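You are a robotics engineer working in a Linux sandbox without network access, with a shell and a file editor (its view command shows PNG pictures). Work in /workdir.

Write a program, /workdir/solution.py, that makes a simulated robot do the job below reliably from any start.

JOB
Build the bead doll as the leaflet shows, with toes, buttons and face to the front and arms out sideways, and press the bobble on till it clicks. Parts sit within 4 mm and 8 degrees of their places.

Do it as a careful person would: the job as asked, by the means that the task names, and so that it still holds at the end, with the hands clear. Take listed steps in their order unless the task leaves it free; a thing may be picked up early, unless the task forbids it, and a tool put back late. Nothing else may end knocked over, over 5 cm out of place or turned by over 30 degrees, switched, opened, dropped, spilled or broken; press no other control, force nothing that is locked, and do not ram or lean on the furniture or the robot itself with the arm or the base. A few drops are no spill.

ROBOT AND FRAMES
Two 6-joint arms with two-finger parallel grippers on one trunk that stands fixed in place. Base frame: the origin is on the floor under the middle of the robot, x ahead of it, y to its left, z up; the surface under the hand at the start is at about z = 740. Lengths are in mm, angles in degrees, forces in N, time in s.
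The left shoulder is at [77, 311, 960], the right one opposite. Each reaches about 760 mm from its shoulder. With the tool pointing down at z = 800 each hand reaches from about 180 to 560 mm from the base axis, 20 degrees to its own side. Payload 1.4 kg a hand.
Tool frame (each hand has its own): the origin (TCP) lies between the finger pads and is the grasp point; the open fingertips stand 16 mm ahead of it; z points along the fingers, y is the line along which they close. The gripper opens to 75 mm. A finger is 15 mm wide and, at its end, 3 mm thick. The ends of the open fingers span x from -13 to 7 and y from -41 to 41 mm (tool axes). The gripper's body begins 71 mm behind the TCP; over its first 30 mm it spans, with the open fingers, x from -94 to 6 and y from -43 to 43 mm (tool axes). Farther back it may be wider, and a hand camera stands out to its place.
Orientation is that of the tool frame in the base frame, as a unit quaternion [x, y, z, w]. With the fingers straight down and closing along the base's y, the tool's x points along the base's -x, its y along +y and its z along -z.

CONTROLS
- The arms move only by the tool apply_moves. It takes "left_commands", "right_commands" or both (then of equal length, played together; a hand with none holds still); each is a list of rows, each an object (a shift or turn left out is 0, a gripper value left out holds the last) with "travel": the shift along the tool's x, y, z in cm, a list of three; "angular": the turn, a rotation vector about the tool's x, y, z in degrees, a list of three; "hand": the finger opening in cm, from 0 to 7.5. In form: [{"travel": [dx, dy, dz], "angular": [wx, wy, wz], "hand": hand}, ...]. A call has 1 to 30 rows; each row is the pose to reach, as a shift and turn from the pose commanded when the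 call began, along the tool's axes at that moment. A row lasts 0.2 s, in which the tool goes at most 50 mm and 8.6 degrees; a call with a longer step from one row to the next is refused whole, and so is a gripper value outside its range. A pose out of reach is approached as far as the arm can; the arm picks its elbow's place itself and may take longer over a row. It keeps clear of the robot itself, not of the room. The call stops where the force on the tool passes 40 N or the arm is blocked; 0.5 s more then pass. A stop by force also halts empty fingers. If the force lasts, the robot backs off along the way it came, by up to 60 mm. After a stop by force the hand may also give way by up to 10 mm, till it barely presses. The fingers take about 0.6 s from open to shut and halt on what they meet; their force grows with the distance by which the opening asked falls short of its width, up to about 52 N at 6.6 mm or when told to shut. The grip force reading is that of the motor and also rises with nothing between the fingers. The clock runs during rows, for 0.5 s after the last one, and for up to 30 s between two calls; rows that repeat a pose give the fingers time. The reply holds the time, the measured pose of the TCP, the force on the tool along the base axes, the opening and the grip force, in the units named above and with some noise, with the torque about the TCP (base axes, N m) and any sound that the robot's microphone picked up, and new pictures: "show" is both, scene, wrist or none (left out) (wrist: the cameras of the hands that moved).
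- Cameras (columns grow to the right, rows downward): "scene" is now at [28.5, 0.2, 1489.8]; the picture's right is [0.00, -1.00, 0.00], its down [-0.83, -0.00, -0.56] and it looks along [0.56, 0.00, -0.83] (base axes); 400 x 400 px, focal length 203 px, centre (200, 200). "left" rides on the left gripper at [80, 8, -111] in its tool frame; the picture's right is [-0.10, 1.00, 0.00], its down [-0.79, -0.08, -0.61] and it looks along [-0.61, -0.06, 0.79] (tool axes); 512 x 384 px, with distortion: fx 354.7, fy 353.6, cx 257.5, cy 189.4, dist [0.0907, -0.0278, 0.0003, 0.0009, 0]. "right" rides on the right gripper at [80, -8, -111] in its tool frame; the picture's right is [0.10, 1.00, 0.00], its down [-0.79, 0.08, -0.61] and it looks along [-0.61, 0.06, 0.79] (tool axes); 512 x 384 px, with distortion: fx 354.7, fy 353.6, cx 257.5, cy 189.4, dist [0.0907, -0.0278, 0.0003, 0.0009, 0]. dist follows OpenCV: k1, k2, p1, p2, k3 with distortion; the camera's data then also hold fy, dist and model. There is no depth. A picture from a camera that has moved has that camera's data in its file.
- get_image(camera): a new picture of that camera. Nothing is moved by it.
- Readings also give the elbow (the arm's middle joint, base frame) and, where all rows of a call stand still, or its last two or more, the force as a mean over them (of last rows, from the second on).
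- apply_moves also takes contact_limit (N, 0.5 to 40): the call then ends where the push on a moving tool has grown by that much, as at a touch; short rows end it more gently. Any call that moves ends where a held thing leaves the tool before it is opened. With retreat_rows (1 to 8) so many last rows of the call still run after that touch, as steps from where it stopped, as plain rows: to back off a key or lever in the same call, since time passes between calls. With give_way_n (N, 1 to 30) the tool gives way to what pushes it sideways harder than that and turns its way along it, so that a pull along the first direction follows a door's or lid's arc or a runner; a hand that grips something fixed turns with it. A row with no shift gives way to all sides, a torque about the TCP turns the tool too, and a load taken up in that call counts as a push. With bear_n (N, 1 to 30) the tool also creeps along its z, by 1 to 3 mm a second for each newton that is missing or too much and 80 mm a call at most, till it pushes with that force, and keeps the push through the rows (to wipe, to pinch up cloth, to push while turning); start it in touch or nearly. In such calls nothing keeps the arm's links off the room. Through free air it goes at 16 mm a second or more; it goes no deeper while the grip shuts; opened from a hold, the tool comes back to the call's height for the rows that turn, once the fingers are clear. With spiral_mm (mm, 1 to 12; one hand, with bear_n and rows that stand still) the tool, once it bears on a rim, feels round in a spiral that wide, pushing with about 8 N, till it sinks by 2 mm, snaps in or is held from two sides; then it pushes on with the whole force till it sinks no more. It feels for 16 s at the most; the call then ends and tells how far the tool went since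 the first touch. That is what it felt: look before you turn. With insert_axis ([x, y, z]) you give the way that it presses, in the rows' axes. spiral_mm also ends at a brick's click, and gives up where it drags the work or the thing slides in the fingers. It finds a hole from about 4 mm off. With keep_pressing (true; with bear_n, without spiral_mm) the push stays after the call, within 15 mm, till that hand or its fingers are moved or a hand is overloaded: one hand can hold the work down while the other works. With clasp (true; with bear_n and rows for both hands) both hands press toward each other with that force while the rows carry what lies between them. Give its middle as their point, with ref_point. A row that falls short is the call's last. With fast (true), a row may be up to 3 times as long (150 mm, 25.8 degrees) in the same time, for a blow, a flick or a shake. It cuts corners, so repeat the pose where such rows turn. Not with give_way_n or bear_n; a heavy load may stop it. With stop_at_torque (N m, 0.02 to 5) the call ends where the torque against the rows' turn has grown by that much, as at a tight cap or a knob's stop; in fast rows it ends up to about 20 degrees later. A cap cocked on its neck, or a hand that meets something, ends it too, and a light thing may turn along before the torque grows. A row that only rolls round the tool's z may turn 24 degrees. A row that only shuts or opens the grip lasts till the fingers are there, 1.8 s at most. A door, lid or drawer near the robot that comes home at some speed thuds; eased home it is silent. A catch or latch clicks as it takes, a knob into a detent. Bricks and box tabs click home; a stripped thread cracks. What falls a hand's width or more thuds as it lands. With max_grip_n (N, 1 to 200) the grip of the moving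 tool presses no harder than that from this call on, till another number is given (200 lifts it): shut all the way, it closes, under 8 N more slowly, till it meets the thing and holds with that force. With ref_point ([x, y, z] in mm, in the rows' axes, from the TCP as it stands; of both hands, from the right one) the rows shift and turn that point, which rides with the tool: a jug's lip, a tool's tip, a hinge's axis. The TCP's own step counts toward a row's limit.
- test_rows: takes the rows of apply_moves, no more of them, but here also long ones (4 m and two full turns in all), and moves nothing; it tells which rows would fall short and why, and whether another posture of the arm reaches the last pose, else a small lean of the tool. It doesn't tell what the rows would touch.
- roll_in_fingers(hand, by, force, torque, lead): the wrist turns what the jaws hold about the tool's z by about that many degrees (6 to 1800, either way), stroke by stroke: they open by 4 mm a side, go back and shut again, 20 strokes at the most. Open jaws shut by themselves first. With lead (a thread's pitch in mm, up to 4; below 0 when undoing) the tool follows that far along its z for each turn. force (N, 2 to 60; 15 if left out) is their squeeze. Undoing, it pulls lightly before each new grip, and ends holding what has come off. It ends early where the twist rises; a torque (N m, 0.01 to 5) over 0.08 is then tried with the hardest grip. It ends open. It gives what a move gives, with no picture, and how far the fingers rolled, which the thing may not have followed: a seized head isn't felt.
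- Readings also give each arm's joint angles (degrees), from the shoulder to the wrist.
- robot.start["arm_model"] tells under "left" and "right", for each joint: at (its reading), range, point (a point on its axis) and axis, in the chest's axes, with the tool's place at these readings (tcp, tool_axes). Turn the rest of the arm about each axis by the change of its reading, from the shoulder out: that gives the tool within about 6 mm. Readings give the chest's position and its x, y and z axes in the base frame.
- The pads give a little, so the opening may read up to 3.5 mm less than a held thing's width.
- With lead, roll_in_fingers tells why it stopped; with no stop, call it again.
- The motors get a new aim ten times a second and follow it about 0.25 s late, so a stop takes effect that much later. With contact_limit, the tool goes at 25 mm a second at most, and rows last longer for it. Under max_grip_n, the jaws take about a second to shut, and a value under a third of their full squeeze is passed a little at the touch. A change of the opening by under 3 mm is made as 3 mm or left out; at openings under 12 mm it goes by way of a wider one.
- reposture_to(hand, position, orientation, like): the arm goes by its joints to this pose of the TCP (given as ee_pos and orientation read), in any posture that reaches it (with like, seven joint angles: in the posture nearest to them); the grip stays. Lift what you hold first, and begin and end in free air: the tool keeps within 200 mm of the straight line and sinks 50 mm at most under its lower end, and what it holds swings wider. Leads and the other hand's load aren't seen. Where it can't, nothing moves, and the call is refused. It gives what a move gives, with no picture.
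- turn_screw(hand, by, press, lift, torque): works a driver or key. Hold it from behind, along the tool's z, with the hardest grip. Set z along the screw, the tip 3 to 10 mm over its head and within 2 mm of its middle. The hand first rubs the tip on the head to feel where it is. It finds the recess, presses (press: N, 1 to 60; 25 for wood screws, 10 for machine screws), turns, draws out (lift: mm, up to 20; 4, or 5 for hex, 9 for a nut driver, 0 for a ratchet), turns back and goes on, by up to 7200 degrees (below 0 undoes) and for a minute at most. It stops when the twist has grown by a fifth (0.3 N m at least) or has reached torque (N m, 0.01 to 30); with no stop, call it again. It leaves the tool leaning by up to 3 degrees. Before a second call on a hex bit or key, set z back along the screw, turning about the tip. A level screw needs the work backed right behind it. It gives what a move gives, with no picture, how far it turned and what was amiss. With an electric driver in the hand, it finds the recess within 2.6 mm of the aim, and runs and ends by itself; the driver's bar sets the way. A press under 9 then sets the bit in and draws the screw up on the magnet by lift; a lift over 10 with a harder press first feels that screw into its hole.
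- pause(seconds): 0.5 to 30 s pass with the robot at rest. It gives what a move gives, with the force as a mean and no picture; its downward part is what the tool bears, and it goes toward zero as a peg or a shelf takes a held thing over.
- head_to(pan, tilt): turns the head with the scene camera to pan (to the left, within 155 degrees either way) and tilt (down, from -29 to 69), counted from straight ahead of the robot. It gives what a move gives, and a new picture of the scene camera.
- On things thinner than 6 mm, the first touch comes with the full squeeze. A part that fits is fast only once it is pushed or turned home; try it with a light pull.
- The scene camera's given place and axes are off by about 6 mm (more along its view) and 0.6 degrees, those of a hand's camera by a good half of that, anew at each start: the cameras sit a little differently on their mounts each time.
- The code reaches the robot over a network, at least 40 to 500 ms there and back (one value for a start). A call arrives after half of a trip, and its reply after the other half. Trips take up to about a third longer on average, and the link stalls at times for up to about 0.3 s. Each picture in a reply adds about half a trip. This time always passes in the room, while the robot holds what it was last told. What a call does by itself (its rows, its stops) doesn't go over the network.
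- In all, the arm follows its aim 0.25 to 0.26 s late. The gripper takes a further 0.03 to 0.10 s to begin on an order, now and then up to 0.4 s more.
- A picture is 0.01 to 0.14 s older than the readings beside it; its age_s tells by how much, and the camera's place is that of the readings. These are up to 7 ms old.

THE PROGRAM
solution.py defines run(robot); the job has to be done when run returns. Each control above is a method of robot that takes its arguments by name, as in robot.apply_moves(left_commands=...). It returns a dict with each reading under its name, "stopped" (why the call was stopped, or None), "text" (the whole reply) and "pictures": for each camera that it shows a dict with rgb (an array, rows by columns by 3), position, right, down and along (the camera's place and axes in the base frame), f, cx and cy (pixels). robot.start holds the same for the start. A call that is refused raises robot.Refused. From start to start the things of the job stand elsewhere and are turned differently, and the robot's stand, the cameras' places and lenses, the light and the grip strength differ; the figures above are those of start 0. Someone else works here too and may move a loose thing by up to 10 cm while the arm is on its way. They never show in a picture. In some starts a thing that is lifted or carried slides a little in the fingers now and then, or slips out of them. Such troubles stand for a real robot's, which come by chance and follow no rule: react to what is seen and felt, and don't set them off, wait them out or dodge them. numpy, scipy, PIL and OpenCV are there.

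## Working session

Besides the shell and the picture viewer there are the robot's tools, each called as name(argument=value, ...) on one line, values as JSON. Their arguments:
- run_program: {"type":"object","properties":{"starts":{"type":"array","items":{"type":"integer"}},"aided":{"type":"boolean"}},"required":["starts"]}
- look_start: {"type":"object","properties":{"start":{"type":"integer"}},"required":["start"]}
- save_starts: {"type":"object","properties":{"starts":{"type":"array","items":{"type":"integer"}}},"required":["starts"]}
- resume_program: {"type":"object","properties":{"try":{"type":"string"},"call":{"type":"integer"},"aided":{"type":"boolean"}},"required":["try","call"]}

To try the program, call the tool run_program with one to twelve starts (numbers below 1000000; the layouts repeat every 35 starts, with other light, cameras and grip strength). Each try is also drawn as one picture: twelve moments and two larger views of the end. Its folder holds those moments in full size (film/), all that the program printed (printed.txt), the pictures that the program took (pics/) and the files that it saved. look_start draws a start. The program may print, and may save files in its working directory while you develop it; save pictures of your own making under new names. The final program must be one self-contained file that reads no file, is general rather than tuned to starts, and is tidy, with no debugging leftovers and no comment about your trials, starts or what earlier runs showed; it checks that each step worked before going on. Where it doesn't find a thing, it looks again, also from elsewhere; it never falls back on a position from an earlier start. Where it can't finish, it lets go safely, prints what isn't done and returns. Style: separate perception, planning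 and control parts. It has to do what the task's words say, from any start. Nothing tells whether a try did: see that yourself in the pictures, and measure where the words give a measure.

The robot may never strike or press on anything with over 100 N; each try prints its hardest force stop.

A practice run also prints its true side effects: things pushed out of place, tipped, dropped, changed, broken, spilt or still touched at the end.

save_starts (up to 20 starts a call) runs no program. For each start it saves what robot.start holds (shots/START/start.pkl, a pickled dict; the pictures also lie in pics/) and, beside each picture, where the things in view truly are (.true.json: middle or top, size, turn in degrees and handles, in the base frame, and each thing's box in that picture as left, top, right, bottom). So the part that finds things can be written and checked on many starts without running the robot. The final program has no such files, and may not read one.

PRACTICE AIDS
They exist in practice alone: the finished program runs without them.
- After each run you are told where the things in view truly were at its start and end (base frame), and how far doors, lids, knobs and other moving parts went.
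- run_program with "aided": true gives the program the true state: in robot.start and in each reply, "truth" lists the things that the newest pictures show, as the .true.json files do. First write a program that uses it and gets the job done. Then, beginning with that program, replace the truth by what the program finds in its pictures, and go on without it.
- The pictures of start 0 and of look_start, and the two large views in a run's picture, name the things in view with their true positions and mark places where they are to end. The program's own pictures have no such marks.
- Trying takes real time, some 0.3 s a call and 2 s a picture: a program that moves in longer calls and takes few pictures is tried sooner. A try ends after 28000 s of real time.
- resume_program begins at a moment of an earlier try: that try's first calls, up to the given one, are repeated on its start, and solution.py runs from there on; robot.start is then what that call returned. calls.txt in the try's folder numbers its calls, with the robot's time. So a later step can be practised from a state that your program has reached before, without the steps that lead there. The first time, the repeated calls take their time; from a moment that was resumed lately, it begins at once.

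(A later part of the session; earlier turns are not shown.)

```bash
cd /workdir; cat src/scene.py
```

```text
from world import *
# ---- begin
# ======================================================================================
# Perception, part 3: finding the parts, following them, and telling which way they face
# ======================================================================================
NEAR = 300.0


def silhouette(picture, place, solids, corner, size):
    mask = np.zeros(size[::-1], np.uint8)
    for solid in solids:
        seen = apply(place, solid.corners)
        seen = seen[seen[:, 2] > 8]
        if len(seen) > 2:
            pixels = np.clip(picture.project(seen) - corner, -2000, 2000)
            cv2.fillConvexPoly(mask, cv2.convexHull(np.int32(pixels * 8)), 1, shift=3)
    return mask


def window(image, corner, size):
    return cv2.warpAffine(image.astype(np.float32), np.c_[np.eye(2), -corner], (size, size))


def in_own_axes(place, spread):
    axes = np.kron(np.eye(2), place[:3, :3])
    return axes.T @ spread @ axes


def resting_spread(kind, fallen, across):
    """How far a part may be from one of its attitudes. An arm hangs loosely on its post."""
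    if fallen:
        return spread_of(across, 6, 14, 12)
    return spread_of(across, *((0.8, 1.5) if kind == "arm" else (0.15, 0.15)), 10 * (kind in SHAPED))


class Sighting:
    """One picture of a hand's camera, set against what is known of the room."""

    def __init__(self, world, side, picture, stance):
        self.world, self.side, self.picture, self.stance = world, side, picture, stance
        self.fits, self.kind_maps = {}, {}

    def enter(self):
        """Put the arms of the filter where they were when the picture was taken."""
        for side, (q, opening) in self.stance.items():
            self.world.move_arm(side, q, opening)
        self.aim()

    def aim(self):
        self.camera = self.world.arms[self.side].camera()
        self.view = inverse(self.camera)
        self.hands = [(self.view @ arm.tool(), finger_shape(round(arm.opening, 1)) + palm_shape(round(arm.opening)))
                      for arm in self.world.arms.values()]

    def others(self, body=None):
        parts = [other for other in self.world.bodies if other is not body and not other.misses]
        return [*self.hands, (self.view, [STAND]),
                *[(self.view @ self.world.pose_of(part), part.solids) for part in parts]]

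    @cached_property
    def open_view(self):
        """The pixels that no hand hides."""
        hidden = sum(silhouette(self.picture, place, solids, 0, self.picture.size) for place, solids in self.hands)
        return cv2.dilate(hidden, np.ones((5, 5), np.uint8)) == 0

    def kind_map(self, kind):
        """How surely each pixel shows the bulk of that kind, from 0 to 255."""
        if kind not in self.kind_maps:
            maps = [self.picture.paint_map(name) for name in KINDS[kind].paints if name != "black"]
            gap = 7 if kind in ("stocking", "plinth", "rest") else 3
            found = cv2.morphologyEx(np.max(maps, 0), cv2.MORPH_CLOSE, np.ones((gap, gap)))
            self.kind_maps[kind] = found * ~self.blank(found > 127) if kind == "stocking" else found
        return self.kind_maps[kind]

    def blank(self, mask):
        """The wide areas of a mask that have no stripes, such as floor or paper."""
        stripes = cv2.morphologyEx(self.picture.colours[..., 2], cv2.MORPH_BLACKHAT, np.ones((9, 9))) > 0.35
        return cv2.dilate(cv2.erode(np.uint8(mask & ~stripes), np.ones((37, 37))), np.ones((39, 39))) > 0

    def shows(self, kind, place):
        middle = apply(place, middle_of(kind)[None])[0]
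        return middle[2] > 30 and self.picture.holds(self.picture.project(middle), -60 * 350 / middle[2])

    def filled(self, kind, place, others, solids=None):
        """The share of a part that is in plain view, and the shares of that which show its paints and bare table."""
        solids = solids or bulk(kind)
        mask = silhouette(self.picture, place, solids, -100, self.picture.size + 200)
        pixels = np.argwhere(mask[100:-100, 100:-100])[:, ::-1]
        if len(pixels) < 30:
            return 0.0, 0.0, 0.0
        share, pixels = len(pixels) / mask.sum(), pixels[::len(pixels) // 150 + 1]
        free = cast([(place, solids), *others], self.picture.rays(pixels))[1] <= 0
        if free.sum() < 8:
            return 0.0, 0.0, 0.0
        columns, rows = pixels[free].T
        bare, lit = self.picture.bare[rows, columns] > 0.3, 0.2 + (self.picture.colours[rows, columns, 2] > -2.3)
        return share * free.mean(), np.average(self.kind_map(kind)[rows, columns], weights=lit) / 255, bare.mean()

    def lacks_limb(self, kind, fit, others):
        """Whether a near picture shows bare table where the fit of an arm has its limb."""
        return (kind == "arm" and fit.place[2, 3] < NEAR and fit.beyond_core(kind) < -8
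                and self.filled(kind, fit.place, others, bulk(kind)[1:])[2] > 0.6)

    def bears_out(self, kind, fit, others, sure=False):
        """Whether the picture bears out the fit of a part. If that is sure to be there, a peg of it is enough."""
        if self.lacks_limb(kind, fit, others):
            return False
        if sure and fit.count >= 20 and fit.quality > 0.5:
            return True
        return fit.count >= 10 and fit.quality > 0.35 and self.filled(kind, fit.place, others)[1] > 0.38

    def follow_fingers(self):
        opening = self.world.arms[self.side].opening
        place, spread = self.world.spread_seen(self.side, None)
        fit = Fit(self.picture, place, spread, finger_shape(round(opening, 1)), [(place, palm_shape(round(opening)))])
        if fit.quality > 0.5 and self.world.surprise(self.side, None, fit) < 25:
            self.world.absorb(self.side, None, fit)
            self.aim()

    def swivel(self, body, others, to_beat):
        """A part may have turned about its round core. Take the turn at which the rest of it fits, if one does."""
        core, (place, spread) = pose(bulk(body.kind)[0].centre), self.world.spread_seen(self.side, body)
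        lying = body.kind == "arm" and body.fallen and not body.holder
        if lying:
            ways = np.array([body.place, *attitudes("arm")[1:3]])[:, None, :3, :3]
            turns = (body.place[:3, :3].T @ turn(Z, np.arange(0.0, 360.0, 10.0)) @ ways).reshape(-1, 3, 3)
        else:
            limits = CORES[body.kind]
            ranges = [(Z, limits.turn)] + [(body.place[1, :3], limits.swing)] * bool(body.holder)
            turns = np.vstack([turn(axis, np.arange(-most, most + 1, 12.0)) for axis, most in ranges])
        doubt, best = spread_of(0.4, 0.3, 4.0 if lying else 0.8, 5.0), (to_beat, None)
        for change in core @ pose(axes=turns) @ inverse(core):
            carry, about = own_step(change), own_step(inverse(core))
            fit = Fit(self.picture, place @ change, carry @ spread @ carry.T + about @ doubt @ about.T,
                      body.solids, others)
            if fit.quality > 0.5 and fit.beyond_core(body.kind) > best[0]:
                best = (fit.beyond_core(body.kind), change)
        if best[1] is not None:
            self.world.reframe(body, best[1])
            self.world.loosen([body], doubt, self.world.pose_of(body) @ core)
            if body.kind in ("wig", "head"):
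                body.votes *= 0
            elif body.kind == "bodice" and abs(yaw_of(best[1])) > 50:
                body.votes, body.faced, body.examined = 0 * body.votes, False, False
        return best[1] is not None

    def follow(self, body, hint=None):
        """Correct the filter by a part's place in the picture, or note that the part is not where it should be."""
        place, spread = self.world.spread_seen(self.side, body)
        if hint is not None:
            place, spread = self.view @ hint, in_own_axes(hint, spread_of(2, 2, 2, 4))
        if not self.shows(body.kind, place) and not body.mounted:
            return
        others = self.others(body)
        fit = Fit(self.picture, place, spread, body.solids, others)
        if body.kind in CORES and hint is None and place[2, 3] < NEAR and (body.faced or body.kind != "wig"):
            agreement = fit.beyond_core(body.kind)
            if agreement < CORES[body.kind].suspect and self.swivel(body, others, max(3.0, agreement + 4.5)):
                fit = Fit(self.picture, *self.world.spread_seen(self.side, body), body.solids, others)
        seen = self.bears_out(body.kind, fit, others, body.mounted or body.holder or body.confirmed)
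        if seen and fit.quality > 0.45 and self.world.surprise(self.side, body, fit) > 30 and not body.holder:
            self.world.loosen([body], spread_of(0.8, 0.1, 0.1, 1.5))
        if seen and self.world.surprise(self.side, body, fit) < 30:
            self.world.absorb(self.side, body, fit)
            self.aim()
            self.fits[body], body.misses = fit, 0
            body.seen_from.append(self.camera[:3, 3])
        else:
            body.misses += self.lacks_limb(body.kind, fit, others) or self.lacks(body, place, others)

    def lacks(self, body, place, others):
        """Whether a part that could not be fitted would have been in plain view. Of a loose arm, its ball counts."""
        solids = bulk(body.kind)[:1 if body.kind == "arm" and not body.holder else None]
        share, painted, bare = self.filled(body.kind, place, others, solids)
        close = place[2, 3] < 260 and share > 0.9
        return share > 0.6 and (bare > (0.12 if close else 0.3) or painted < 0.25 or (close and bool(body.holder)))

    def take_in(self):
        self.enter()
        self.fits = {}
        self.follow_fingers()
        for body in sorted(self.world.bodies, key=lambda body: (body.misses, list(KINDS).index(body.kind))):
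            self.follow(body)

    def vote(self, body):
        """Gather votes on where a part's front is. The head's shape does not even tell which way up it is."""
        place, turns = self.fits[body].place, upright((0, 0, 0), YAWS)
        body.votes += (self.outline_votes if body.kind == "wig" else self.mark_votes)(body, place @ turns)
        if body.kind == "head" and not body.mounted:
            body.flipped_votes = body.flipped_votes + self.mark_votes(body, place @ UPSIDE_DOWN_HEAD @ turns)

    def mark_votes(self, body, places):
        """For each pose: how well the marks in view, or the plinth's pegs, stand out from what surrounds them."""
        marks = [solid for solid in SHAPES[body.kind] if solid.mark]
        pegs = [(x, 0, z) for x in (-15, 15) for z in (19, 25, 31, 37)]
        centres = np.array([solid.centre for solid in marks] or pegs)
        paints = [solid.paint for solid in marks] or PAINT_NAMES.index("beech")
        seen, normals = apply(places, centres), unit(centres * [1, 1, 0]) @ np.swapaxes(places[:, :3, :3], 1, 2)
        pixels, distance = self.picture.project(seen), np.linalg.norm(seen, axis=-1)
        facing = np.clip(-(normals * unit(seen)).sum(-1) * 2.5 - 0.4, 0, 1) if marks else 1
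        clear = cast(self.others(body), unit(seen).reshape(-1, 3))[0].reshape(distance.shape) > distance
        clear &= self.picture.holds(pixels, 8)
        size = 2.0 * self.picture.focal[0] / distance.mean()
        inner, outer = (cv2.GaussianBlur(self.picture.colours, (0, 0), size * k) for k in (0.35, 1.6))
        towards = PAINT_TABLE[paints, :3] - PAINT_TABLE[bulk(body.kind)[0].paint, :3]
        stress = np.array([3.0, 2.0, 0.6])
        contrast = (sample(inner - outer, pixels) * stress ** 2 * towards).sum(-1) / ((stress * towards) ** 2).sum(-1)
        return (facing * clear * np.clip(contrast * 12 - 0.6, -0.6, 1)).sum(1) * min(1.0, size / 2.5)

    def outline_votes(self, body, places):
        """For each pose: how well the silhouette covers the part's paint."""
        middle = apply(places[0], middle_of(body.kind)[None])[0]
        half = int(40 * self.picture.focal[0] / middle[2])
        corner = np.int32(self.picture.project(middle)) - half
        gain = window(self.open_view * (self.kind_map(body.kind) / 255 - 0.5), corner, 2 * half)
        masks = [silhouette(self.picture, place, bulk(body.kind), corner, (2 * half,) * 2) for place in places]
        return (np.array(masks) * gain).sum((1, 2)) * 4 / half

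    def unexplained(self):
        mask = np.zeros(self.picture.size[::-1], np.uint8)
        for body in self.fits:
            if body in self.world.bodies:
                mask |= silhouette(self.picture, self.fits[body].place, bulk(body.kind), 0, self.picture.size)
        return self.open_view & (cv2.dilate(mask, np.ones((3, 3), np.uint8)) == 0)

    def patches(self, kind, free):
        """Patches of a kind's main paint that are about its size: their middles and their depths."""
        main = KINDS[kind].paints[0]
        mask = free & ((self.kind_map(kind) if kind == "stocking" else self.picture.paint_map(main)) > 127)
        mask = cv2.morphologyEx(np.uint8(mask), cv2.MORPH_OPEN, np.ones((3, 3)))
        _, _, stats, centres = cv2.connectedComponentsWithStats(mask)
        corners = np.vstack([solid.corners for solid in bulk(kind) if PAINT_NAMES[solid.paint] == main])
        sizes = np.sort(np.ptp(corners, axis=0))
        for area, centre in zip(stats[1:, cv2.CC_STAT_AREA], centres[1:]):
            ray = self.picture.rays(centre)[0]
            distance = (TABLE + 20 - self.camera[2, 3]) / min(self.camera[2, :3] @ ray, -1e-3)
            x, y, _ = apply(self.camera, distance * ray[None])[0]
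            area *= (distance / self.picture.focal[0]) ** 2 * ray[2] ** 3
            if distance < 640 and 120 < x < 800 and -420 < y < 560:
                if 0.2 * sizes[0] * sizes[1] < area < 2.6 * sizes[1] * sizes[2]:
                    yield centre, distance * ray[2]

    def laid(self, attitude, point, pixel):
        """The pose on the table in which that point of a part is seen at that pixel."""
        ray = self.camera[:3, :3] @ self.picture.rays(pixel)[0]
        anchor = apply(attitude, point[None])[0] - self.camera[:3, 3]
        return shifted(attitude, ray * anchor[2] / min(ray[2], -0.05) - anchor)

    def guesses(self, kind, tumbled):
        """Poses in which a part would cover a patch of its paint, as (overlap, fallen, pose)."""
        unexplained = self.unexplained()
        reach = max(np.linalg.norm(solid.corners - middle_of(kind), axis=1).max() for solid in bulk(kind))
        point = bulk(kind)[0].centre if kind == "arm" else middle_of(kind)
        for centre, depth in self.patches(kind, unexplained):
            half = int((1.8 if kind == "arm" else 1.3) * reach * self.picture.focal[0] / depth) + 4
            slack, corner = half // (8 if kind == "arm" else 2), np.int32(centre) - half
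            free = window(unexplained, corner - slack, 2 * (half + slack))
            paint = window(self.kind_map(kind), corner - slack, 2 * (half + slack)) * free / 255
            for number, attitude in enumerate(attitudes(kind)[:None if tumbled else 1]):
                yaws = np.arange(0, 360 if number else KINDS[kind].period, 15.0) if number or kind in SHAPED else [0.0]
                best = (0,)
                for turned in upright(TABLE * Z, yaws) @ attitude:
                    place = self.view @ self.laid(turned, point, centre)
                    mask = np.float32(silhouette(self.picture, place, bulk(kind), corner, (2 * half,) * 2))
                    _, score, _, at = cv2.minMaxLoc(cv2.matchTemplate(paint - 0.4 * free, mask, cv2.TM_CCORR))
                    if score > best[0]:
                        best = (score, turned, mask, *at)
                if best[0]:
                    _, turned, mask, column, row = best
                    mask = np.pad(mask, ((row, 2 * slack - row), (column, 2 * slack - column)))
                    around = cv2.dilate(mask, np.ones((half // 3 | 1,) * 2)) - mask
                    overlap = (mask * paint).sum() / ((mask * free).sum() + (around * paint).sum())
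                    if overlap > 0.36 and (mask * free).sum() > 0.55 * mask.sum():
                        yield overlap, number > 0, self.laid(turned, point, centre + [column - slack, row - slack])


class Find:
    """A guess at a part, tried against several pictures, the first being the one it came from."""

    SHAKE = np.diag([1.3, 1.3, 1.3, 0.4, 0.4, 0.4]) ** 2

    def __init__(self, kind, fallen, place, sightings, spread=None):
        self.kind, self.fallen, self.place, self.score, self.views = kind, fallen, place, 0.0, 0
        self.spread = resting_spread(kind, fallen, 4) if spread is None else spread
        spread, solids = in_own_axes(place, self.spread), plain(kind)
        for sighting in sightings:
            expected = sighting.view @ self.place
            if not sighting.shows(kind, expected):
                continue
            others = sighting.others()
            fit = Fit(sighting.picture, expected, spread + self.SHAKE, solids, others)
            if sighting.bears_out(kind, fit, others):
                information = np.linalg.solve(np.eye(6) + fit.information @ self.SHAKE, fit.information)
                gain = spread @ np.linalg.solve(np.eye(6) + information @ spread, information)
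                self.place = nudged(self.place, gain @ step_between(expected, fit.place))
                spread = spread - gain @ spread
                merit = fit.count * (fit.quality - 0.35) + (fit.beyond_core(kind) / 3 if kind == "arm" else 0)
                self.score += merit * (0.85 if fallen else 1)
                self.views += 1
            elif sighting.filled(kind, expected, others)[0] > 0.6:
                self.score -= 10
            if self.score <= 0:
                return

    @property
    def middle(self):
        return apply(self.place, middle_of(self.kind)[None])[0]


class Scene:
    """Everything that the hands' cameras have seen."""

    LANDMARKS = ("skirt", "hat", "wig", "bodice", "plinth", "flounce", "sash", "ruff")

    def __init__(self, start):
        self.world = World(start)
        self.table_samples = {side: [] for side in SIDES}

    def learn_light(self, side, data):
        self.table_samples[side].append(table_colour(data["rgb"]))

    def sighting(self, side, data, stance):
        white = np.median(np.vstack(self.table_samples[side]), axis=0)
        return Sighting(self.world, side, Picture(data, white), stance)

    def search(self, wanted, sightings, tumbled=(), haunts=None):
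        """The best finds, so many of each kind at most, no two at one place. Haunts are further poses to try."""
        guesses = [(overlap, kind, fallen, place, sighting) for sighting in sightings for kind in wanted
                   for overlap, fallen, place in sighting.guesses(kind, kind in tumbled)]
        finds = [Find(kind, False, place, sightings[-2:][::order], spread_of(1, 3, 3, 12)) for order in (1, -1)
                 for kind, places in (haunts or {}).items() for place in places
                 if all(body.misses or np.linalg.norm(body.place[:2, 3] - place[:2, 3]) > 8
                        for body in self.world.of_kind(kind))]
        for _, kind, fallen, place, source in sorted(guesses, key=lambda guess: -guess[0]):
            middle = apply(place, middle_of(kind)[None])[0]
            tried = [find for find in finds if find.kind == kind and np.linalg.norm(find.middle - middle) < 12]
            if sum(find.score > 0 for find in tried) < (8 if fallen else 3 if kind in SHAPED else 2):
                others = sorted(sightings, key=lambda s: (s is not source) * np.linalg.norm(s.camera[:3, 3] - middle))
                finds.append(Find(kind, fallen, place, others))
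        chosen = []
        for find in sorted(finds, key=lambda find: (find.views < 2, -find.score)):
            if (find.score > 6 and sum(other.kind == find.kind for other in chosen) < wanted[find.kind]
                    and all(not self.clash(find, other) for other in chosen)):
                chosen.append(find)
        return chosen

    @staticmethod
    def clash(a, b):
        """Whether two finds claim the same room. An arm may lie on other things."""
        if (a.kind == "arm") != (b.kind == "arm") and "bodice" not in (a.kind, b.kind):
            return False
        return np.linalg.norm(a.middle - b.middle) < (60 if {a.kind, b.kind} & {"plinth", "rest"} else 24)

    def calibrate(self, sightings):
        """Learn the arms' errors from the parts that are easiest to tell, picture by picture."""
        for sighting in sightings:
            sighting.take_in()
            wanted = {kind: 1 for kind in self.LANDMARKS if not any(body.kind == kind for body in sighting.fits)}
            for find in self.search(wanted, [sighting]):
                for body in self.world.of_kind(find.kind):
                    sighting.follow(body, find.place)
                if find.score > 10 and not any(body.kind == find.kind for body in sighting.fits):
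                    body = self.world.add(find.kind, find.place, resting_spread(find.kind, False, 30))
                    sighting.follow(body, find.place)
        for body in self.world.bodies[::-1]:
            self.world.remove(body)
        self.world.covariance *= 4

    def wanted(self):
        counts = {kind: KINDS[kind].count - sum(not body.lost for body in self.world.of_kind(kind)) for kind in KINDS}
        return {kind: count for kind, count in counts.items() if count > 0}

    def take_stock(self, sightings, tumbled=(), haunts=None):
        """Find the parts that are missing or have been moved, from pictures between which nothing has moved."""
        for sighting in sightings:
            sighting.enter()
        found = []
        for find in self.search(self.wanted(), sightings, ("arm", *tumbled), haunts):
            if find.views < 2 and find.score < 10:
                continue
            lost = [body for body in self.world.of_kind(find.kind) if body.lost]
            if lost:
                body = min(lost, key=lambda body: np.linalg.norm(body.place[:3, 3] - find.place[:3, 3]))
                self.world.put(body, find.place, find.spread)
                body.forget()
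            else:
                body = self.world.add(find.kind, find.place, find.spread)
            body.fallen = find.fallen
            found.append(body)
        if found:
            self.take_in(sightings)
        return found

    def take_in(self, sightings):
        voters = [body for body in self.world.bodies if body.kind in MARKED and not body.holder
                  and not (body.faced and body.mounted and body.kind in ("plinth", "skirt"))]
        for sighting in sightings:
            sighting.take_in()
            for body in voters:
                if body in sighting.fits:
                    sighting.vote(body)
        for body in voters:
            self.count_votes(body)

    def count_votes(self, body):
        """Turn a part's frame to its front once the votes agree on it. The bodice's shape leaves only two ways."""
        if body.kind == "head" and not body.mounted and body.flipped_votes.max() > max(body.votes.max(), 0.5) + 2:
            self.world.reframe(body, UPSIDE_DOWN_HEAD)
            body.votes, body.flipped_votes = body.flipped_votes, body.votes
            body.faced, body.fallen = False, bool(tilt_of(body.place) > 25)
        by_shape = body.kind == "bodice"
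        votes = np.where((YAWS % 180 == 0) | (not by_shape), body.votes, -np.inf)
        best, period = votes.argmax(), KINDS[body.kind].period
        rivals = np.abs((YAWS - YAWS[best] + period / 2) % period - period / 2) > 22
        if votes[best] > votes[rivals].max() + 2 and (votes[best] > 1.5 or by_shape or body.kind == "wig"):
            if not body.faced or votes[best] > votes[[-1, 0, 1]].max() + 2:
                self.world.spin(body, YAWS[best], 2.0 if by_shape else 4.0)
                body.votes, body.flipped_votes = np.roll(body.votes, -best), np.roll(body.flipped_votes, best)
                body.faced = True
```

```bash
cd /workdir; wc -l src/*.py; ls w | head -100; ls runs | tail -30
```

```text
   175 src/control.py
   282 src/doll.py
   170 src/geometry.py
   156 src/hands.py
   468 src/job.py
   522 src/planning.py
   419 src/scene.py
   228 src/shapes.py
   235 src/vision.py
   262 src/world.py
  2917 total
V.pkl
V2.pkl
__pycache__
a.png
apart.pkl
armdbg.py
armdbg2.py
armlay.py
b.png
base.py
body.npz
body.py
body2.py
boot.py
build.py
c1.txt
c2.txt
cand.py
chk.py
col.py
colstats.pkl
cond.npz
cond.py
corr.py
crops.py
crops2.py
cs.py
d1.py
d2.py
d3.py
d4.py
dev.py
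drag.py
drag2.py
ds.py
e1.py
e2.py
e3.py
e4.py
e5.py
e6.py
ed.py
f1.txt
f2.txt
f21.txt
f34.txt
fake.py
far.py
far2.py
far3.py
fin.py
fing.pkl
fing.py
fing2.py
flip.py
flip2.py
hy.py
hy2.py
kerr.py
kerr2.py
kin.py
lay.py
lay2.py
lg.sh
lint.py
maps.py
mon.sh
mon.txt
par.json
pert.py
plan.py
plan2.py
q.py
resurvey.py
route.pkl
scenes0.png
scenes1.png
scenes2.png
shape.py
sheet.py
single.py
sol_034.py
sol_survey.py
src_v1
st.py
survey.py
sw.py
sw2.py
sw3.py
t1.py
t2.py
t3.py
t4.py
t5.py
tr.py
truth.py
vis.py
votes.py
wigyaw.py
xarm.py
033_start32
033_start34
033_start4
033_start5
034_start105
034_start139
035_start107
035_start112
035_start115
035_start117
035_start119
035_start121
035_start123
035_start126
035_start127
035_start128
035_start130
035_start139
036_start140
036_start141
036_start149
036_start151
036_start153
036_start154
036_start157
036_start160
036_start164
036_start168
036_start171
036_start173
```

```bash
cd /workdir; cat src/job.py
```

```text
from hands import *
# ---- begin
# ======================================================================================
# The job
# ======================================================================================
class Builder:
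    GRIP_FORCE, FULL_GRIP, PRESS_FORCE = 30.0, 200.0, 27.0
    MOST_MOVES, MOST_TROUBLES, MOST_SEARCHES = 180, 12, 3
    INSPECTED = ("bodice", "arm", "head", "wig", "bobble")

    def __init__(self, robot):
        self.hands = Hands(robot)
        self.scene, self.world, self.arms = self.hands.scene, self.hands.world, self.hands.arms
        self.doll = self.attempt = None
        self.exits, self.searches = {}, 0

    def note(self, *words):
        pass

    # ---------------------------------------------------------------- looking
    def survey(self):
        sightings = self.hands.first_survey()
        self.scene.calibrate(sightings)
        self.scene.take_stock(sightings)
        if self.scene.wanted():
            self.scene.take_stock(sightings, self.scene.wanted())
        self.hands.sync()
        if self.scene.wanted():
            self.search([], everywhere=True)
        if not self.world.of_kind("plinth"):
            raise Trouble("the plinth was not found")
        self.doll = Doll(self.world)

    def search(self, spots, everywhere):
        """Look for the missing parts round some spots, and then, if asked, all over the table."""
        self.note("search", None, self.scene.wanted(), spots)
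        grid = [np.array([x, y, TABLE + 20]) for x in (270, 430, 590) for y in (-200, -40, 120, 280, 420)] * everywhere
        grid.sort(key=lambda spot: np.linalg.norm(spot - (spots or [(430, 100, TABLE)])[0]))
        visits = [(spot, near) for spot in spots for near in (220.0, 300.0)] + [(spot, 260.0) for spot in grid]
        sightings = []
        for spot, near in visits:
            for _ in range(2):
                across = spot - sightings[-1].camera[:3, 3] if sightings else None
                sighting = self.hands.view(spot[None], near=near, across=across)
                sightings = sightings[-5:] + [sighting] * bool(sighting)
            wanted = self.scene.wanted()
            haunts = {kind: self.doll.haunts(kind) for kind in wanted} if self.doll else {}
            for body in self.scene.take_stock(sightings, wanted, haunts):
                self.note("found", body)
                if self.doll:
                    self.doll.adopt(body)
            self.hands.sync()
            if not self.scene.wanted():
                return

    def find(self, body, everywhere=True):
        """Look for a part that is not where it was."""
        body.misses, body.mounted, before = max(body.misses, 1), False, body.place
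        self.search([apply(before, middle_of(body.kind)[None])[0]], everywhere)
        if body is not self.doll.plinth:
            self.doll.adopt(body)
        elif body.misses or np.linalg.norm(body.place[:2, 3] - before[:2, 3]) < 1e-3:
            body.mounted = True
        else:
            self.doll.follow_plinth(before)

    def examine(self, body):
        """Look at a part from new sides until it is sure where it stands and which way it faces."""
        body.examined, around = True, turn(Z, np.arange(0.0, 360.0, 30.0))[:, :, 0]
        for views in range(4):
            if body.misses > 1 or (body.faced and body.confirmed and (views or not body.fallen)):
                return
            middle = apply(body.place, middle_of(body.kind)[None])
            offsets = np.reshape(body.seen_from, (-1, 3)) - middle
            known = (np.exp(3 * unit(offsets) @ around.T) / np.linalg.norm(offsets, axis=1)[:, None] ** 2).sum(0)
            self.hands.view(middle, facing=around[known.argmin()])

    def inspect(self, bodies):
        """Look at some of the doll's parts from its front, or at an arm from its side. Return those not seen."""
        unseen, facing = set(bodies), self.doll.front
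        if [body.kind for body in bodies] == ["arm"]:
            facing = facing + 2 * bodies[0].place[:3, 0]
        for body in bodies:
            body.examined = True
            self.world.loosen([body], spread_of(0, 0, 0, 4.0 if body.kind == "head" else 2.5), body.place)
        for angle in (0, 50, -50) if bodies else ():
            targets = np.array([apply(body.place, middle_of(body.kind)[None])[0] for body in unseen])
            sighting = self.hands.view(targets, facing=turn(Z, angle) @ facing, near=150.0 + np.ptp(targets[:, 2]))
            unseen = {body for body in unseen if not (sighting and body in sighting.fits and body.faced)}
            if not unseen:
                break
        self.note("checked", list(bodies), unseen)
        return unseen

    def review(self):
        """Look the whole doll over."""
        for kinds in (("shoe", "bodice"), ("head", "wig", "hat", "bobble")):
            self.inspect([part for part in self.doll.parts if part.kind in kinds])
        for arm in self.world.of_kind("arm"):
            self.inspect([arm])

    def check_load(self, body, slip=1.0):
        """See where a carried part now sits in the fingers."""
        self.feel_load(body)
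        self.doll.carried(body, slip)
        sighting = self.hands.look(body.holder)
        for wider in (1.0, 2.5):
            if body not in sighting.fits and body.misses:
                pads = self.hands.tool(body.holder) @ pose(PAD)
                self.world.loosen([body], spread_of(2.5, 2.5, 6, 6) * wider ** 2, pads)
                self.scene.take_in([sighting])
        return sighting

    def feel_load(self, body):
        if self.arms[body.holder].opening < max(1.2, 0.4 * body.width - 2):
            self.doll.dropped(body)
            raise Trouble(f"the {body.kind} has slipped out of the fingers")

    # ---------------------------------------------------------------- taking a part
    def fetch(self, body, grasp):
        """Close a hand on a part, where it stands or where the other hand holds it."""
        hands, side, arm = self.hands, grasp.side, self.arms[grasp.side]

        def target(distance=0.0):
            hands.sync()
            return shifted(self.world.pose_of(body) @ grasp.grip, out * distance)

        def recheck(last_chance=False):
            seen.append(body in hands.look(side).fits)
            if last_chance and not (any(seen) or body.mounted or body.holder or body.misses):
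                hands.view(apply(body.place, middle_of(body.kind)[None]), opposite(side))
                hands.park(opposite(side))
            step = step_between(planned, target())
            if (body.misses and not body.holder) or np.linalg.norm(step[:3]) > 12 or np.linalg.norm(step[3:]) > 14:
                raise Trouble(f"the {body.kind} is not as it was")

        planned, seen = self.world.pose_of(body) @ grasp.grip, []
        self.attempt, body.misses = (body, side, planned), 0
        if body.holder:
            out, clear = -planned[:3, 2], Relay.STAND_OFF - HOVER
            arm.set_fingers(min(OPEN, grasp.width + Relay.SLACK))
            hands.go_to(side, target(Relay.STAND_OFF))
        else:
            hands.park(opposite(side))
            out, clear = hands.way_out(side, body, planned, grasp.width)
            if hands.draw_near(side, target(clear + HOVER)):
                recheck()
            arm.set_fingers(hands.widest(side, [target(), target(clear / 2)], grasp.width, [body]))
            hands.go_to(side, target(clear + HOVER))
        self.exits[side] = target(clear + HOVER)
        for distance in (min(clear + 4, 24) if body.holder else clear + 4, 0):
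            recheck(last_chance=not distance)
            hands.glide(side, target(distance), PAD, across=1.5)
        hands.settle(side, target(), PAD, 1.0, 1.0, 1.5)
        recheck()
        if any(seen) or body.holder or body.mounted:
            hands.settle(side, target(), PAD, 0.8, 0.8, 1.2)
        else:  # The camera cannot see the part: rather touch the table than ride up on the part.
            hands.settle(side, shifted(target(), -2.0 * (1 + body.empty_grips % 3) * Z), PAD, 0.8, 1.2, 1.2, tries=5)
        self.note("before closing", body)
        opening = arm.opening
        arm.set_fingers(0, self.GRIP_FORCE)
        hands.sync()
        if not -4.5 < arm.opening - grasp.width < 2.5:
            arm.set_fingers(opening)
            self.world.loosen([body], spread_of(3, 0.5, 2, 8))
            body.examined, body.seen_from, body.empty_grips = False, [], body.empty_grips + 1
            raise Trouble(f"the fingers did not close round the {body.kind}")
        del self.exits[side]
        body.lay = body.lay if body.holder else body.place[:3, :3]
        self.doll.grasped(body, side, apply(grasp.grip, PAD[None])[0], grasp.width)
        self.check_load(body, 0.3)
        self.note("closed", body)

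    def lift(self, body):
        """Take a held part up off the table or off its peg, and out from under the robot's stand."""
        hands, side, stop = self.hands, body.holder, self.doll.departure(body)
        body.aloft, above = not stop.peg, shifted(hands.tool(side), Z * stop.rise)
        overhang = STAND.corners[:, 0].max() + 8 - apply(stop.place, skin_points(body.kind))[:, 0].min()
        if stop.peg and stop.peg[0].kind == "rest":
            self.ease_off(body, stop.peg[0])
        elif not stop.peg and overhang > 0:
            for ahead in (0, overhang):
                hands.glide(side, shifted(above, X * ahead + Z * (9 - stop.rise)), body.place[:3, 3], across=3.0)
            above = shifted(above, X * overhang)
        hands.glide(side, above, body.place[:3, 3], across=1.0 if stop.peg else 3.0)
        body.aloft = True
        self.check_load(body)
        self.note("lifted", body)

    def ease_off(self, body, rest):
        """Raise an arm a little on its post. If it binds there and takes the light rest along, put both back."""
        hands, side, tool = self.hands, body.holder, self.hands.tool(body.holder)
        relative = inverse(rest.place) @ self.world.pose_of(body)
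        hands.glide(side, shifted(tool, 8 * Z), body.place[:3, 3], stride=5.0)
        self.world.loosen([rest], spread_of(1.5, 2.0, 3.0, 2.0))
        hands.look(side)
        raised = (rest.place @ relative)[2, 3] - TABLE - relative[2, 3]
        self.note("eased", rest, raised)
        self.doll.landed(rest, pose(TABLE * Z))
        if raised > 3.5 or rest.misses:
            hands.glide(side, tool, body.place[:3, 3], stride=5.0)
            self.world.loosen([rest], spread_of(2.0, 0, 0, 3.0))
            self.release(body, rest, upright(relative[:3, 3], yaw_of(relative)))
            raise Trouble("the arm binds on its post")

    def hand_over(self, body, move):
        hands, giver = self.hands, body.holder
        self.attempt = body, giver, move.place @ move.grasp.grip
        hands.park(opposite(giver))
        hands.go_to(giver, move.place @ inverse(body.place))
        self.check_load(body)
        self.fetch(body, move.taker)
        self.exits[giver] = hands.tool(giver) @ pose(-Z * Relay.STAND_OFF)
        self.arms[giver].set_fingers(min(OPEN, move.grasp.width + Relay.SLACK))
        self.back_out(giver)
        hands.park(giver)
        self.check_load(body)
        self.note("handed over", body)

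    # ---------------------------------------------------------------- leaving a part
    def deliver(self, body, move):
        """Bring a held part to a stop, and let it go there."""
        hands, side = self.hands, body.holder
        support, tip = move.stop.peg or (None, 0.0)
        relative = inverse(support.place) @ move.place if support else move.place
        mouth = MOUTHS.get(body.kind, 0.0)

        def tool_at(height):
            seat = support.place @ relative @ pose(Z * height) if support else shifted(relative, Z * height)
            return seat @ inverse(body.place)

        def hole():
            return apply(body.place, mouth * Z[None])[0]

        self.attempt, self.arms[side].heard = (body, side, tool_at(0)), ""
        if body.aloft:
            hands.park(opposite(side))
            hands.go_to(side, tool_at(move.stop.rise))
            self.check_load(body)
            self.note("hover", body)
            if support:
                self.thread(body, support, tip - mouth, tool_at, hole)
        body.aloft = False
        try:
            hands.glide(side, tool_at(move.drop + 2.5), hole())
            self.check_load(body, 0.5)
            gap, leeway = (1.8, 1.6) if support else (1.0, 1.0)
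            hands.settle(side, tool_at(move.drop + gap), hole(), 1.0, leeway, 1.2)
        except Trouble:
            self.note("held up", body)
            if not body.holder or not (support and self.doll.departure(body).shares_peg(move.stop)):
                raise
        self.note("lowered", body)
        if body.kind == "bobble" and support:
            self.press(body)
        self.release(body, support, relative)

    def thread(self, body, support, tip, tool_at, hole):
        """Put a part's hole over the tip of a peg, with the free hand's camera watching from the side."""
        hands, side = self.hands, body.holder

        def watch():
            sightings = [self.check_load(body, 0.4)] + [hands.look(opposite(side)) for _ in range(bool(watched))]
            return any(part in sighting.fits for sighting in sightings for part in self.doll.parts)

        hands.glide(side, tool_at(tip + 8), hole(), stride=15.0, across=1.5)
        point = apply(tool_at(tip), hole()[None])[0]
        sight = point - self.world.arms[side].camera()[:3, 3]
        watched = hands.view(point + np.outer([-12, 0, 12], Z), opposite(side), across=sight)
        if self.doll.plinth.misses > 1 and not (watched and support in watched.fits):
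            raise Trouble("the plinth is not where it was")
        body.aloft = False
        for attempt in range(6):
            hands.settle(side, tool_at(tip + 3.5), hole(), 1.0, 1.5, 1.2)
            if not watch():
                self.doll.plinth.misses += 2
                raise Trouble("the plinth is not where it was")
            hands.settle(side, tool_at(tip + 2), hole(), 0.7, 1.5, 1.0)
            self.note("aligned", body)
            threaded = tool_at(max(tip - 9, 2.5))
            try:
                hands.glide(side, threaded, hole(), stride=4.0)
            except Trouble:
                self.feel_load(body)
                self.note("wiggle", body)
                self.arms[side].wiggle(hands.posture(side, threaded), 1.5 + 0.3 * attempt)
            if watched:
                self.doll.carried(body, 0.5)
                hands.look(opposite(side))
            else:
                self.check_load(body, 0.5)
            offset = (inverse(tool_at(tip) @ body.place) @ self.world.pose_of(body))[:3, 3]
            self.note("entered", body, offset)
            if offset[2] < -4.5 and np.hypot(*offset[:2]) < 4:
                return hands.park(opposite(side))
            self.doll.rocked()
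            hands.glide(side, shifted(hands.tool(side), Z * (4 - offset[2])), hole(), across=2.0)
        raise Trouble(f"the {body.kind} does not go onto its peg")

    def press(self, body):
        """Push the bobble home."""
        arm = self.arms[body.holder]
        if "snap" not in arm.heard:
            arm.set_fingers(0, self.FULL_GRIP)
            arm.press(body.place[:3, 3], self.PRESS_FORCE, "snap")
            self.hands.sync()
        self.doll.clicked = "snap" in arm.heard
        self.note("pressed", body, arm.heard)

    def release(self, body, support, relative):
        hands, side, arm = self.hands, body.holder, self.arms[body.holder]
        tool = hands.tool(side)
        out, clear = hands.way_out(side, body, tool, body.width)
        self.exits[side] = shifted(tool, out * (clear + HOVER))
        opening = hands.widest(side, [tool, shifted(tool, out * clear / 2)], body.width)
        self.doll.released(body, support, relative)
        arm.set_fingers(opening, self.GRIP_FORCE)
        self.back_out(side)
        arm.set_fingers(hands.widest(side, [hands.tool(side)], arm.opening, most=25.0))
        seen = body in hands.look(side).fits
        self.note("released", body)
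        if not support:
            body.misses, body.examined, body.seen_from = body.misses + (not seen), False, body.seen_from[-2:]
        elif (not seen or body.kind in self.INSPECTED) and self.inspect([body]) and body.misses:
            self.find(body)

    def leave_on_peg(self, body, seat):
        """Let go of a part that cannot be brought to its seat in this grip. Lifting it might take others along."""
        support, yaw = seat.peg[0], yaw_of(inverse(seat.place) @ self.world.pose_of(body))
        self.release(body, support, inverse(support.place) @ seat.place @ upright((0, 0, 0), yaw))
        raise Trouble(f"the {body.kind} cannot be set right in this grip")

    def back_out(self, side):
        """Draw an empty hand away from the parts, along the way that it came or that was chosen for it."""
        hands, goal = self.hands, self.exits.pop(side)
        tool = hands.tool(side)
        way = goal[:3, 3] - tool[:3, 3]
        length = np.linalg.norm(way)
        if length > HOVER:
            hands.glide(side, shifted(tool, way * (length - HOVER + 3) / length), PAD, across=1.5)
        hands.glide(side, shifted(tool, way), PAD, stride=25.0, across=3.0)

    # ---------------------------------------------------------------- the steps
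    def set_aside(self, body):
        """Put a part down at a free place on the table."""
        for _ in range(2 - bool(body.holder)):
            if body.holder and not body.aloft:
                self.lift(body)
            move = self.doll.plan_aside(body, self.hands.parking)
            self.note("plan", body, move)
            if move is None:
                raise Trouble(f"there is no way to put the {body.kind} aside")
            if body.holder:
                self.deliver(body, move)
            else:
                self.fetch(body, move.grasp)

    def advance(self, bodies):
        """Make the next move with one of the parts of a step."""
        body = bodies[0]
        if body.mounted and not body.examined:
            return self.inspect([body])
        if body.loose:
            if body.lost:
                return self.find(body)
            if not body.examined:
                return self.examine(body)
            if self.doll.burden(body):
                return self.set_aside(self.doll.burden(body))
            if body.kind == "arm" and body.seat is None and len(bodies) == 2 and not bodies[1].lost:
                return self.doll.allot(bodies, self.hands.parking)
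        body.corrections += body.mounted
        move = self.doll.plan(body, self.hands.parking)
        self.note("plan", body, move)
        resting, seats = body.holder and not body.aloft, self.doll.own_seats(body)
        if resting and not seats:
            self.lift(body)
        elif move and not body.holder:
            self.fetch(body, move.grasp)
        elif move:
            (self.hand_over if move.taker else self.deliver)(body, move)
        elif resting:
            self.leave_on_peg(body, seats[0])
        elif body.mounted:
            if self.doll.cover(body):
                body.corrections -= 0.5
                self.set_aside(self.doll.cover(body))
        else:
            self.attempt, body.examined = (body, None, np.eye(4)), False
            obstacle = body if body.holder else self.doll.neighbour(body)
            if obstacle:
                self.set_aside(obstacle)
            raise Trouble(f"no way was found to move the {body.kind}")

    def recover(self):
        """After trouble: get the empty hands clear, and note what was lost."""
        self.hands.sync()
        for side in list(self.exits):
            self.back_out(side)
        for body in filter(None, map(self.world.held_by, SIDES)):
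            self.feel_load(body)

    def tend_strays(self, kind):
        """Deal with what is in the way of the next step: a wrong part in a hand, or things that have been moved."""
        held = [body for body in self.world.bodies if body.holder]
        if held and held[0].kind != kind:
            self.set_aside(held[0])
        elif self.doll.plinth.misses > 1 and (not held or held[0].aloft):
            self.find(self.doll.plinth)
            self.doll.plinth.misses = 0
        elif not held:
            for body in self.world.bodies:
                if body.misses > 1 and (body.mounted or body.kind != kind) and not body.sought:
                    body.sought = True
                    if body.loose or (self.inspect([body]) and body.misses > 2):
                        self.find(body, everywhere=False)

    def build(self):
        """Work until every part sits in its place, or until trying again is of no use."""
        last_kind = ""
        for _ in range(self.MOST_MOVES):
            try:
                self.recover()
                self.tend_strays(self.doll.next_kind()[0])
                kind, bodies = self.doll.next_kind()
                self.note("next", None, kind)
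                fresh, last_kind = kind != last_kind, kind
                if fresh and kind in ("bobble", None):
                    self.review()
                elif kind is None:
                    return
                elif bodies and not bodies[0].lost:
                    self.advance(bodies)
                elif self.searches == self.MOST_SEARCHES:
                    return print(f"The {kind} cannot be found.")
                else:
                    self.find(bodies[0]) if bodies else self.search([], everywhere=True)
                    self.searches = (self.searches + 1) * (kind in self.scene.wanted())
            except Trouble as trouble:
                self.note("trouble", None, trouble)
                if self.attempt:
                    body, *grasp = self.attempt
                    body.troubles.append(grasp)
                    if len(body.troubles) > self.MOST_TROUBLES:
                        return print(f"Giving up: {trouble}.")

    def finish(self):
        """Put down what is still held, and take both hands out of the way."""
        for side in SIDES:
            for action in (self.recover, lambda: self.world.held_by(side) and self.set_aside(self.world.held_by(side)),
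                           lambda: self.hands.park(side)):
                try:
                    action()
                except Trouble as trouble:
                    print(f"While tidying up: {trouble}.")


def run(robot):
    builder = Builder(robot)
    try:
        builder.survey()
        builder.build()
    except Trouble as trouble:
        print(f"Stopped: {trouble}.")
    builder.finish()
    undone = builder.doll.undone() if builder.doll else list(STEP_OF)
    print(f"Not done: {', '.join(undone)}." if undone else "The doll is built and the bobble has clicked.")
```

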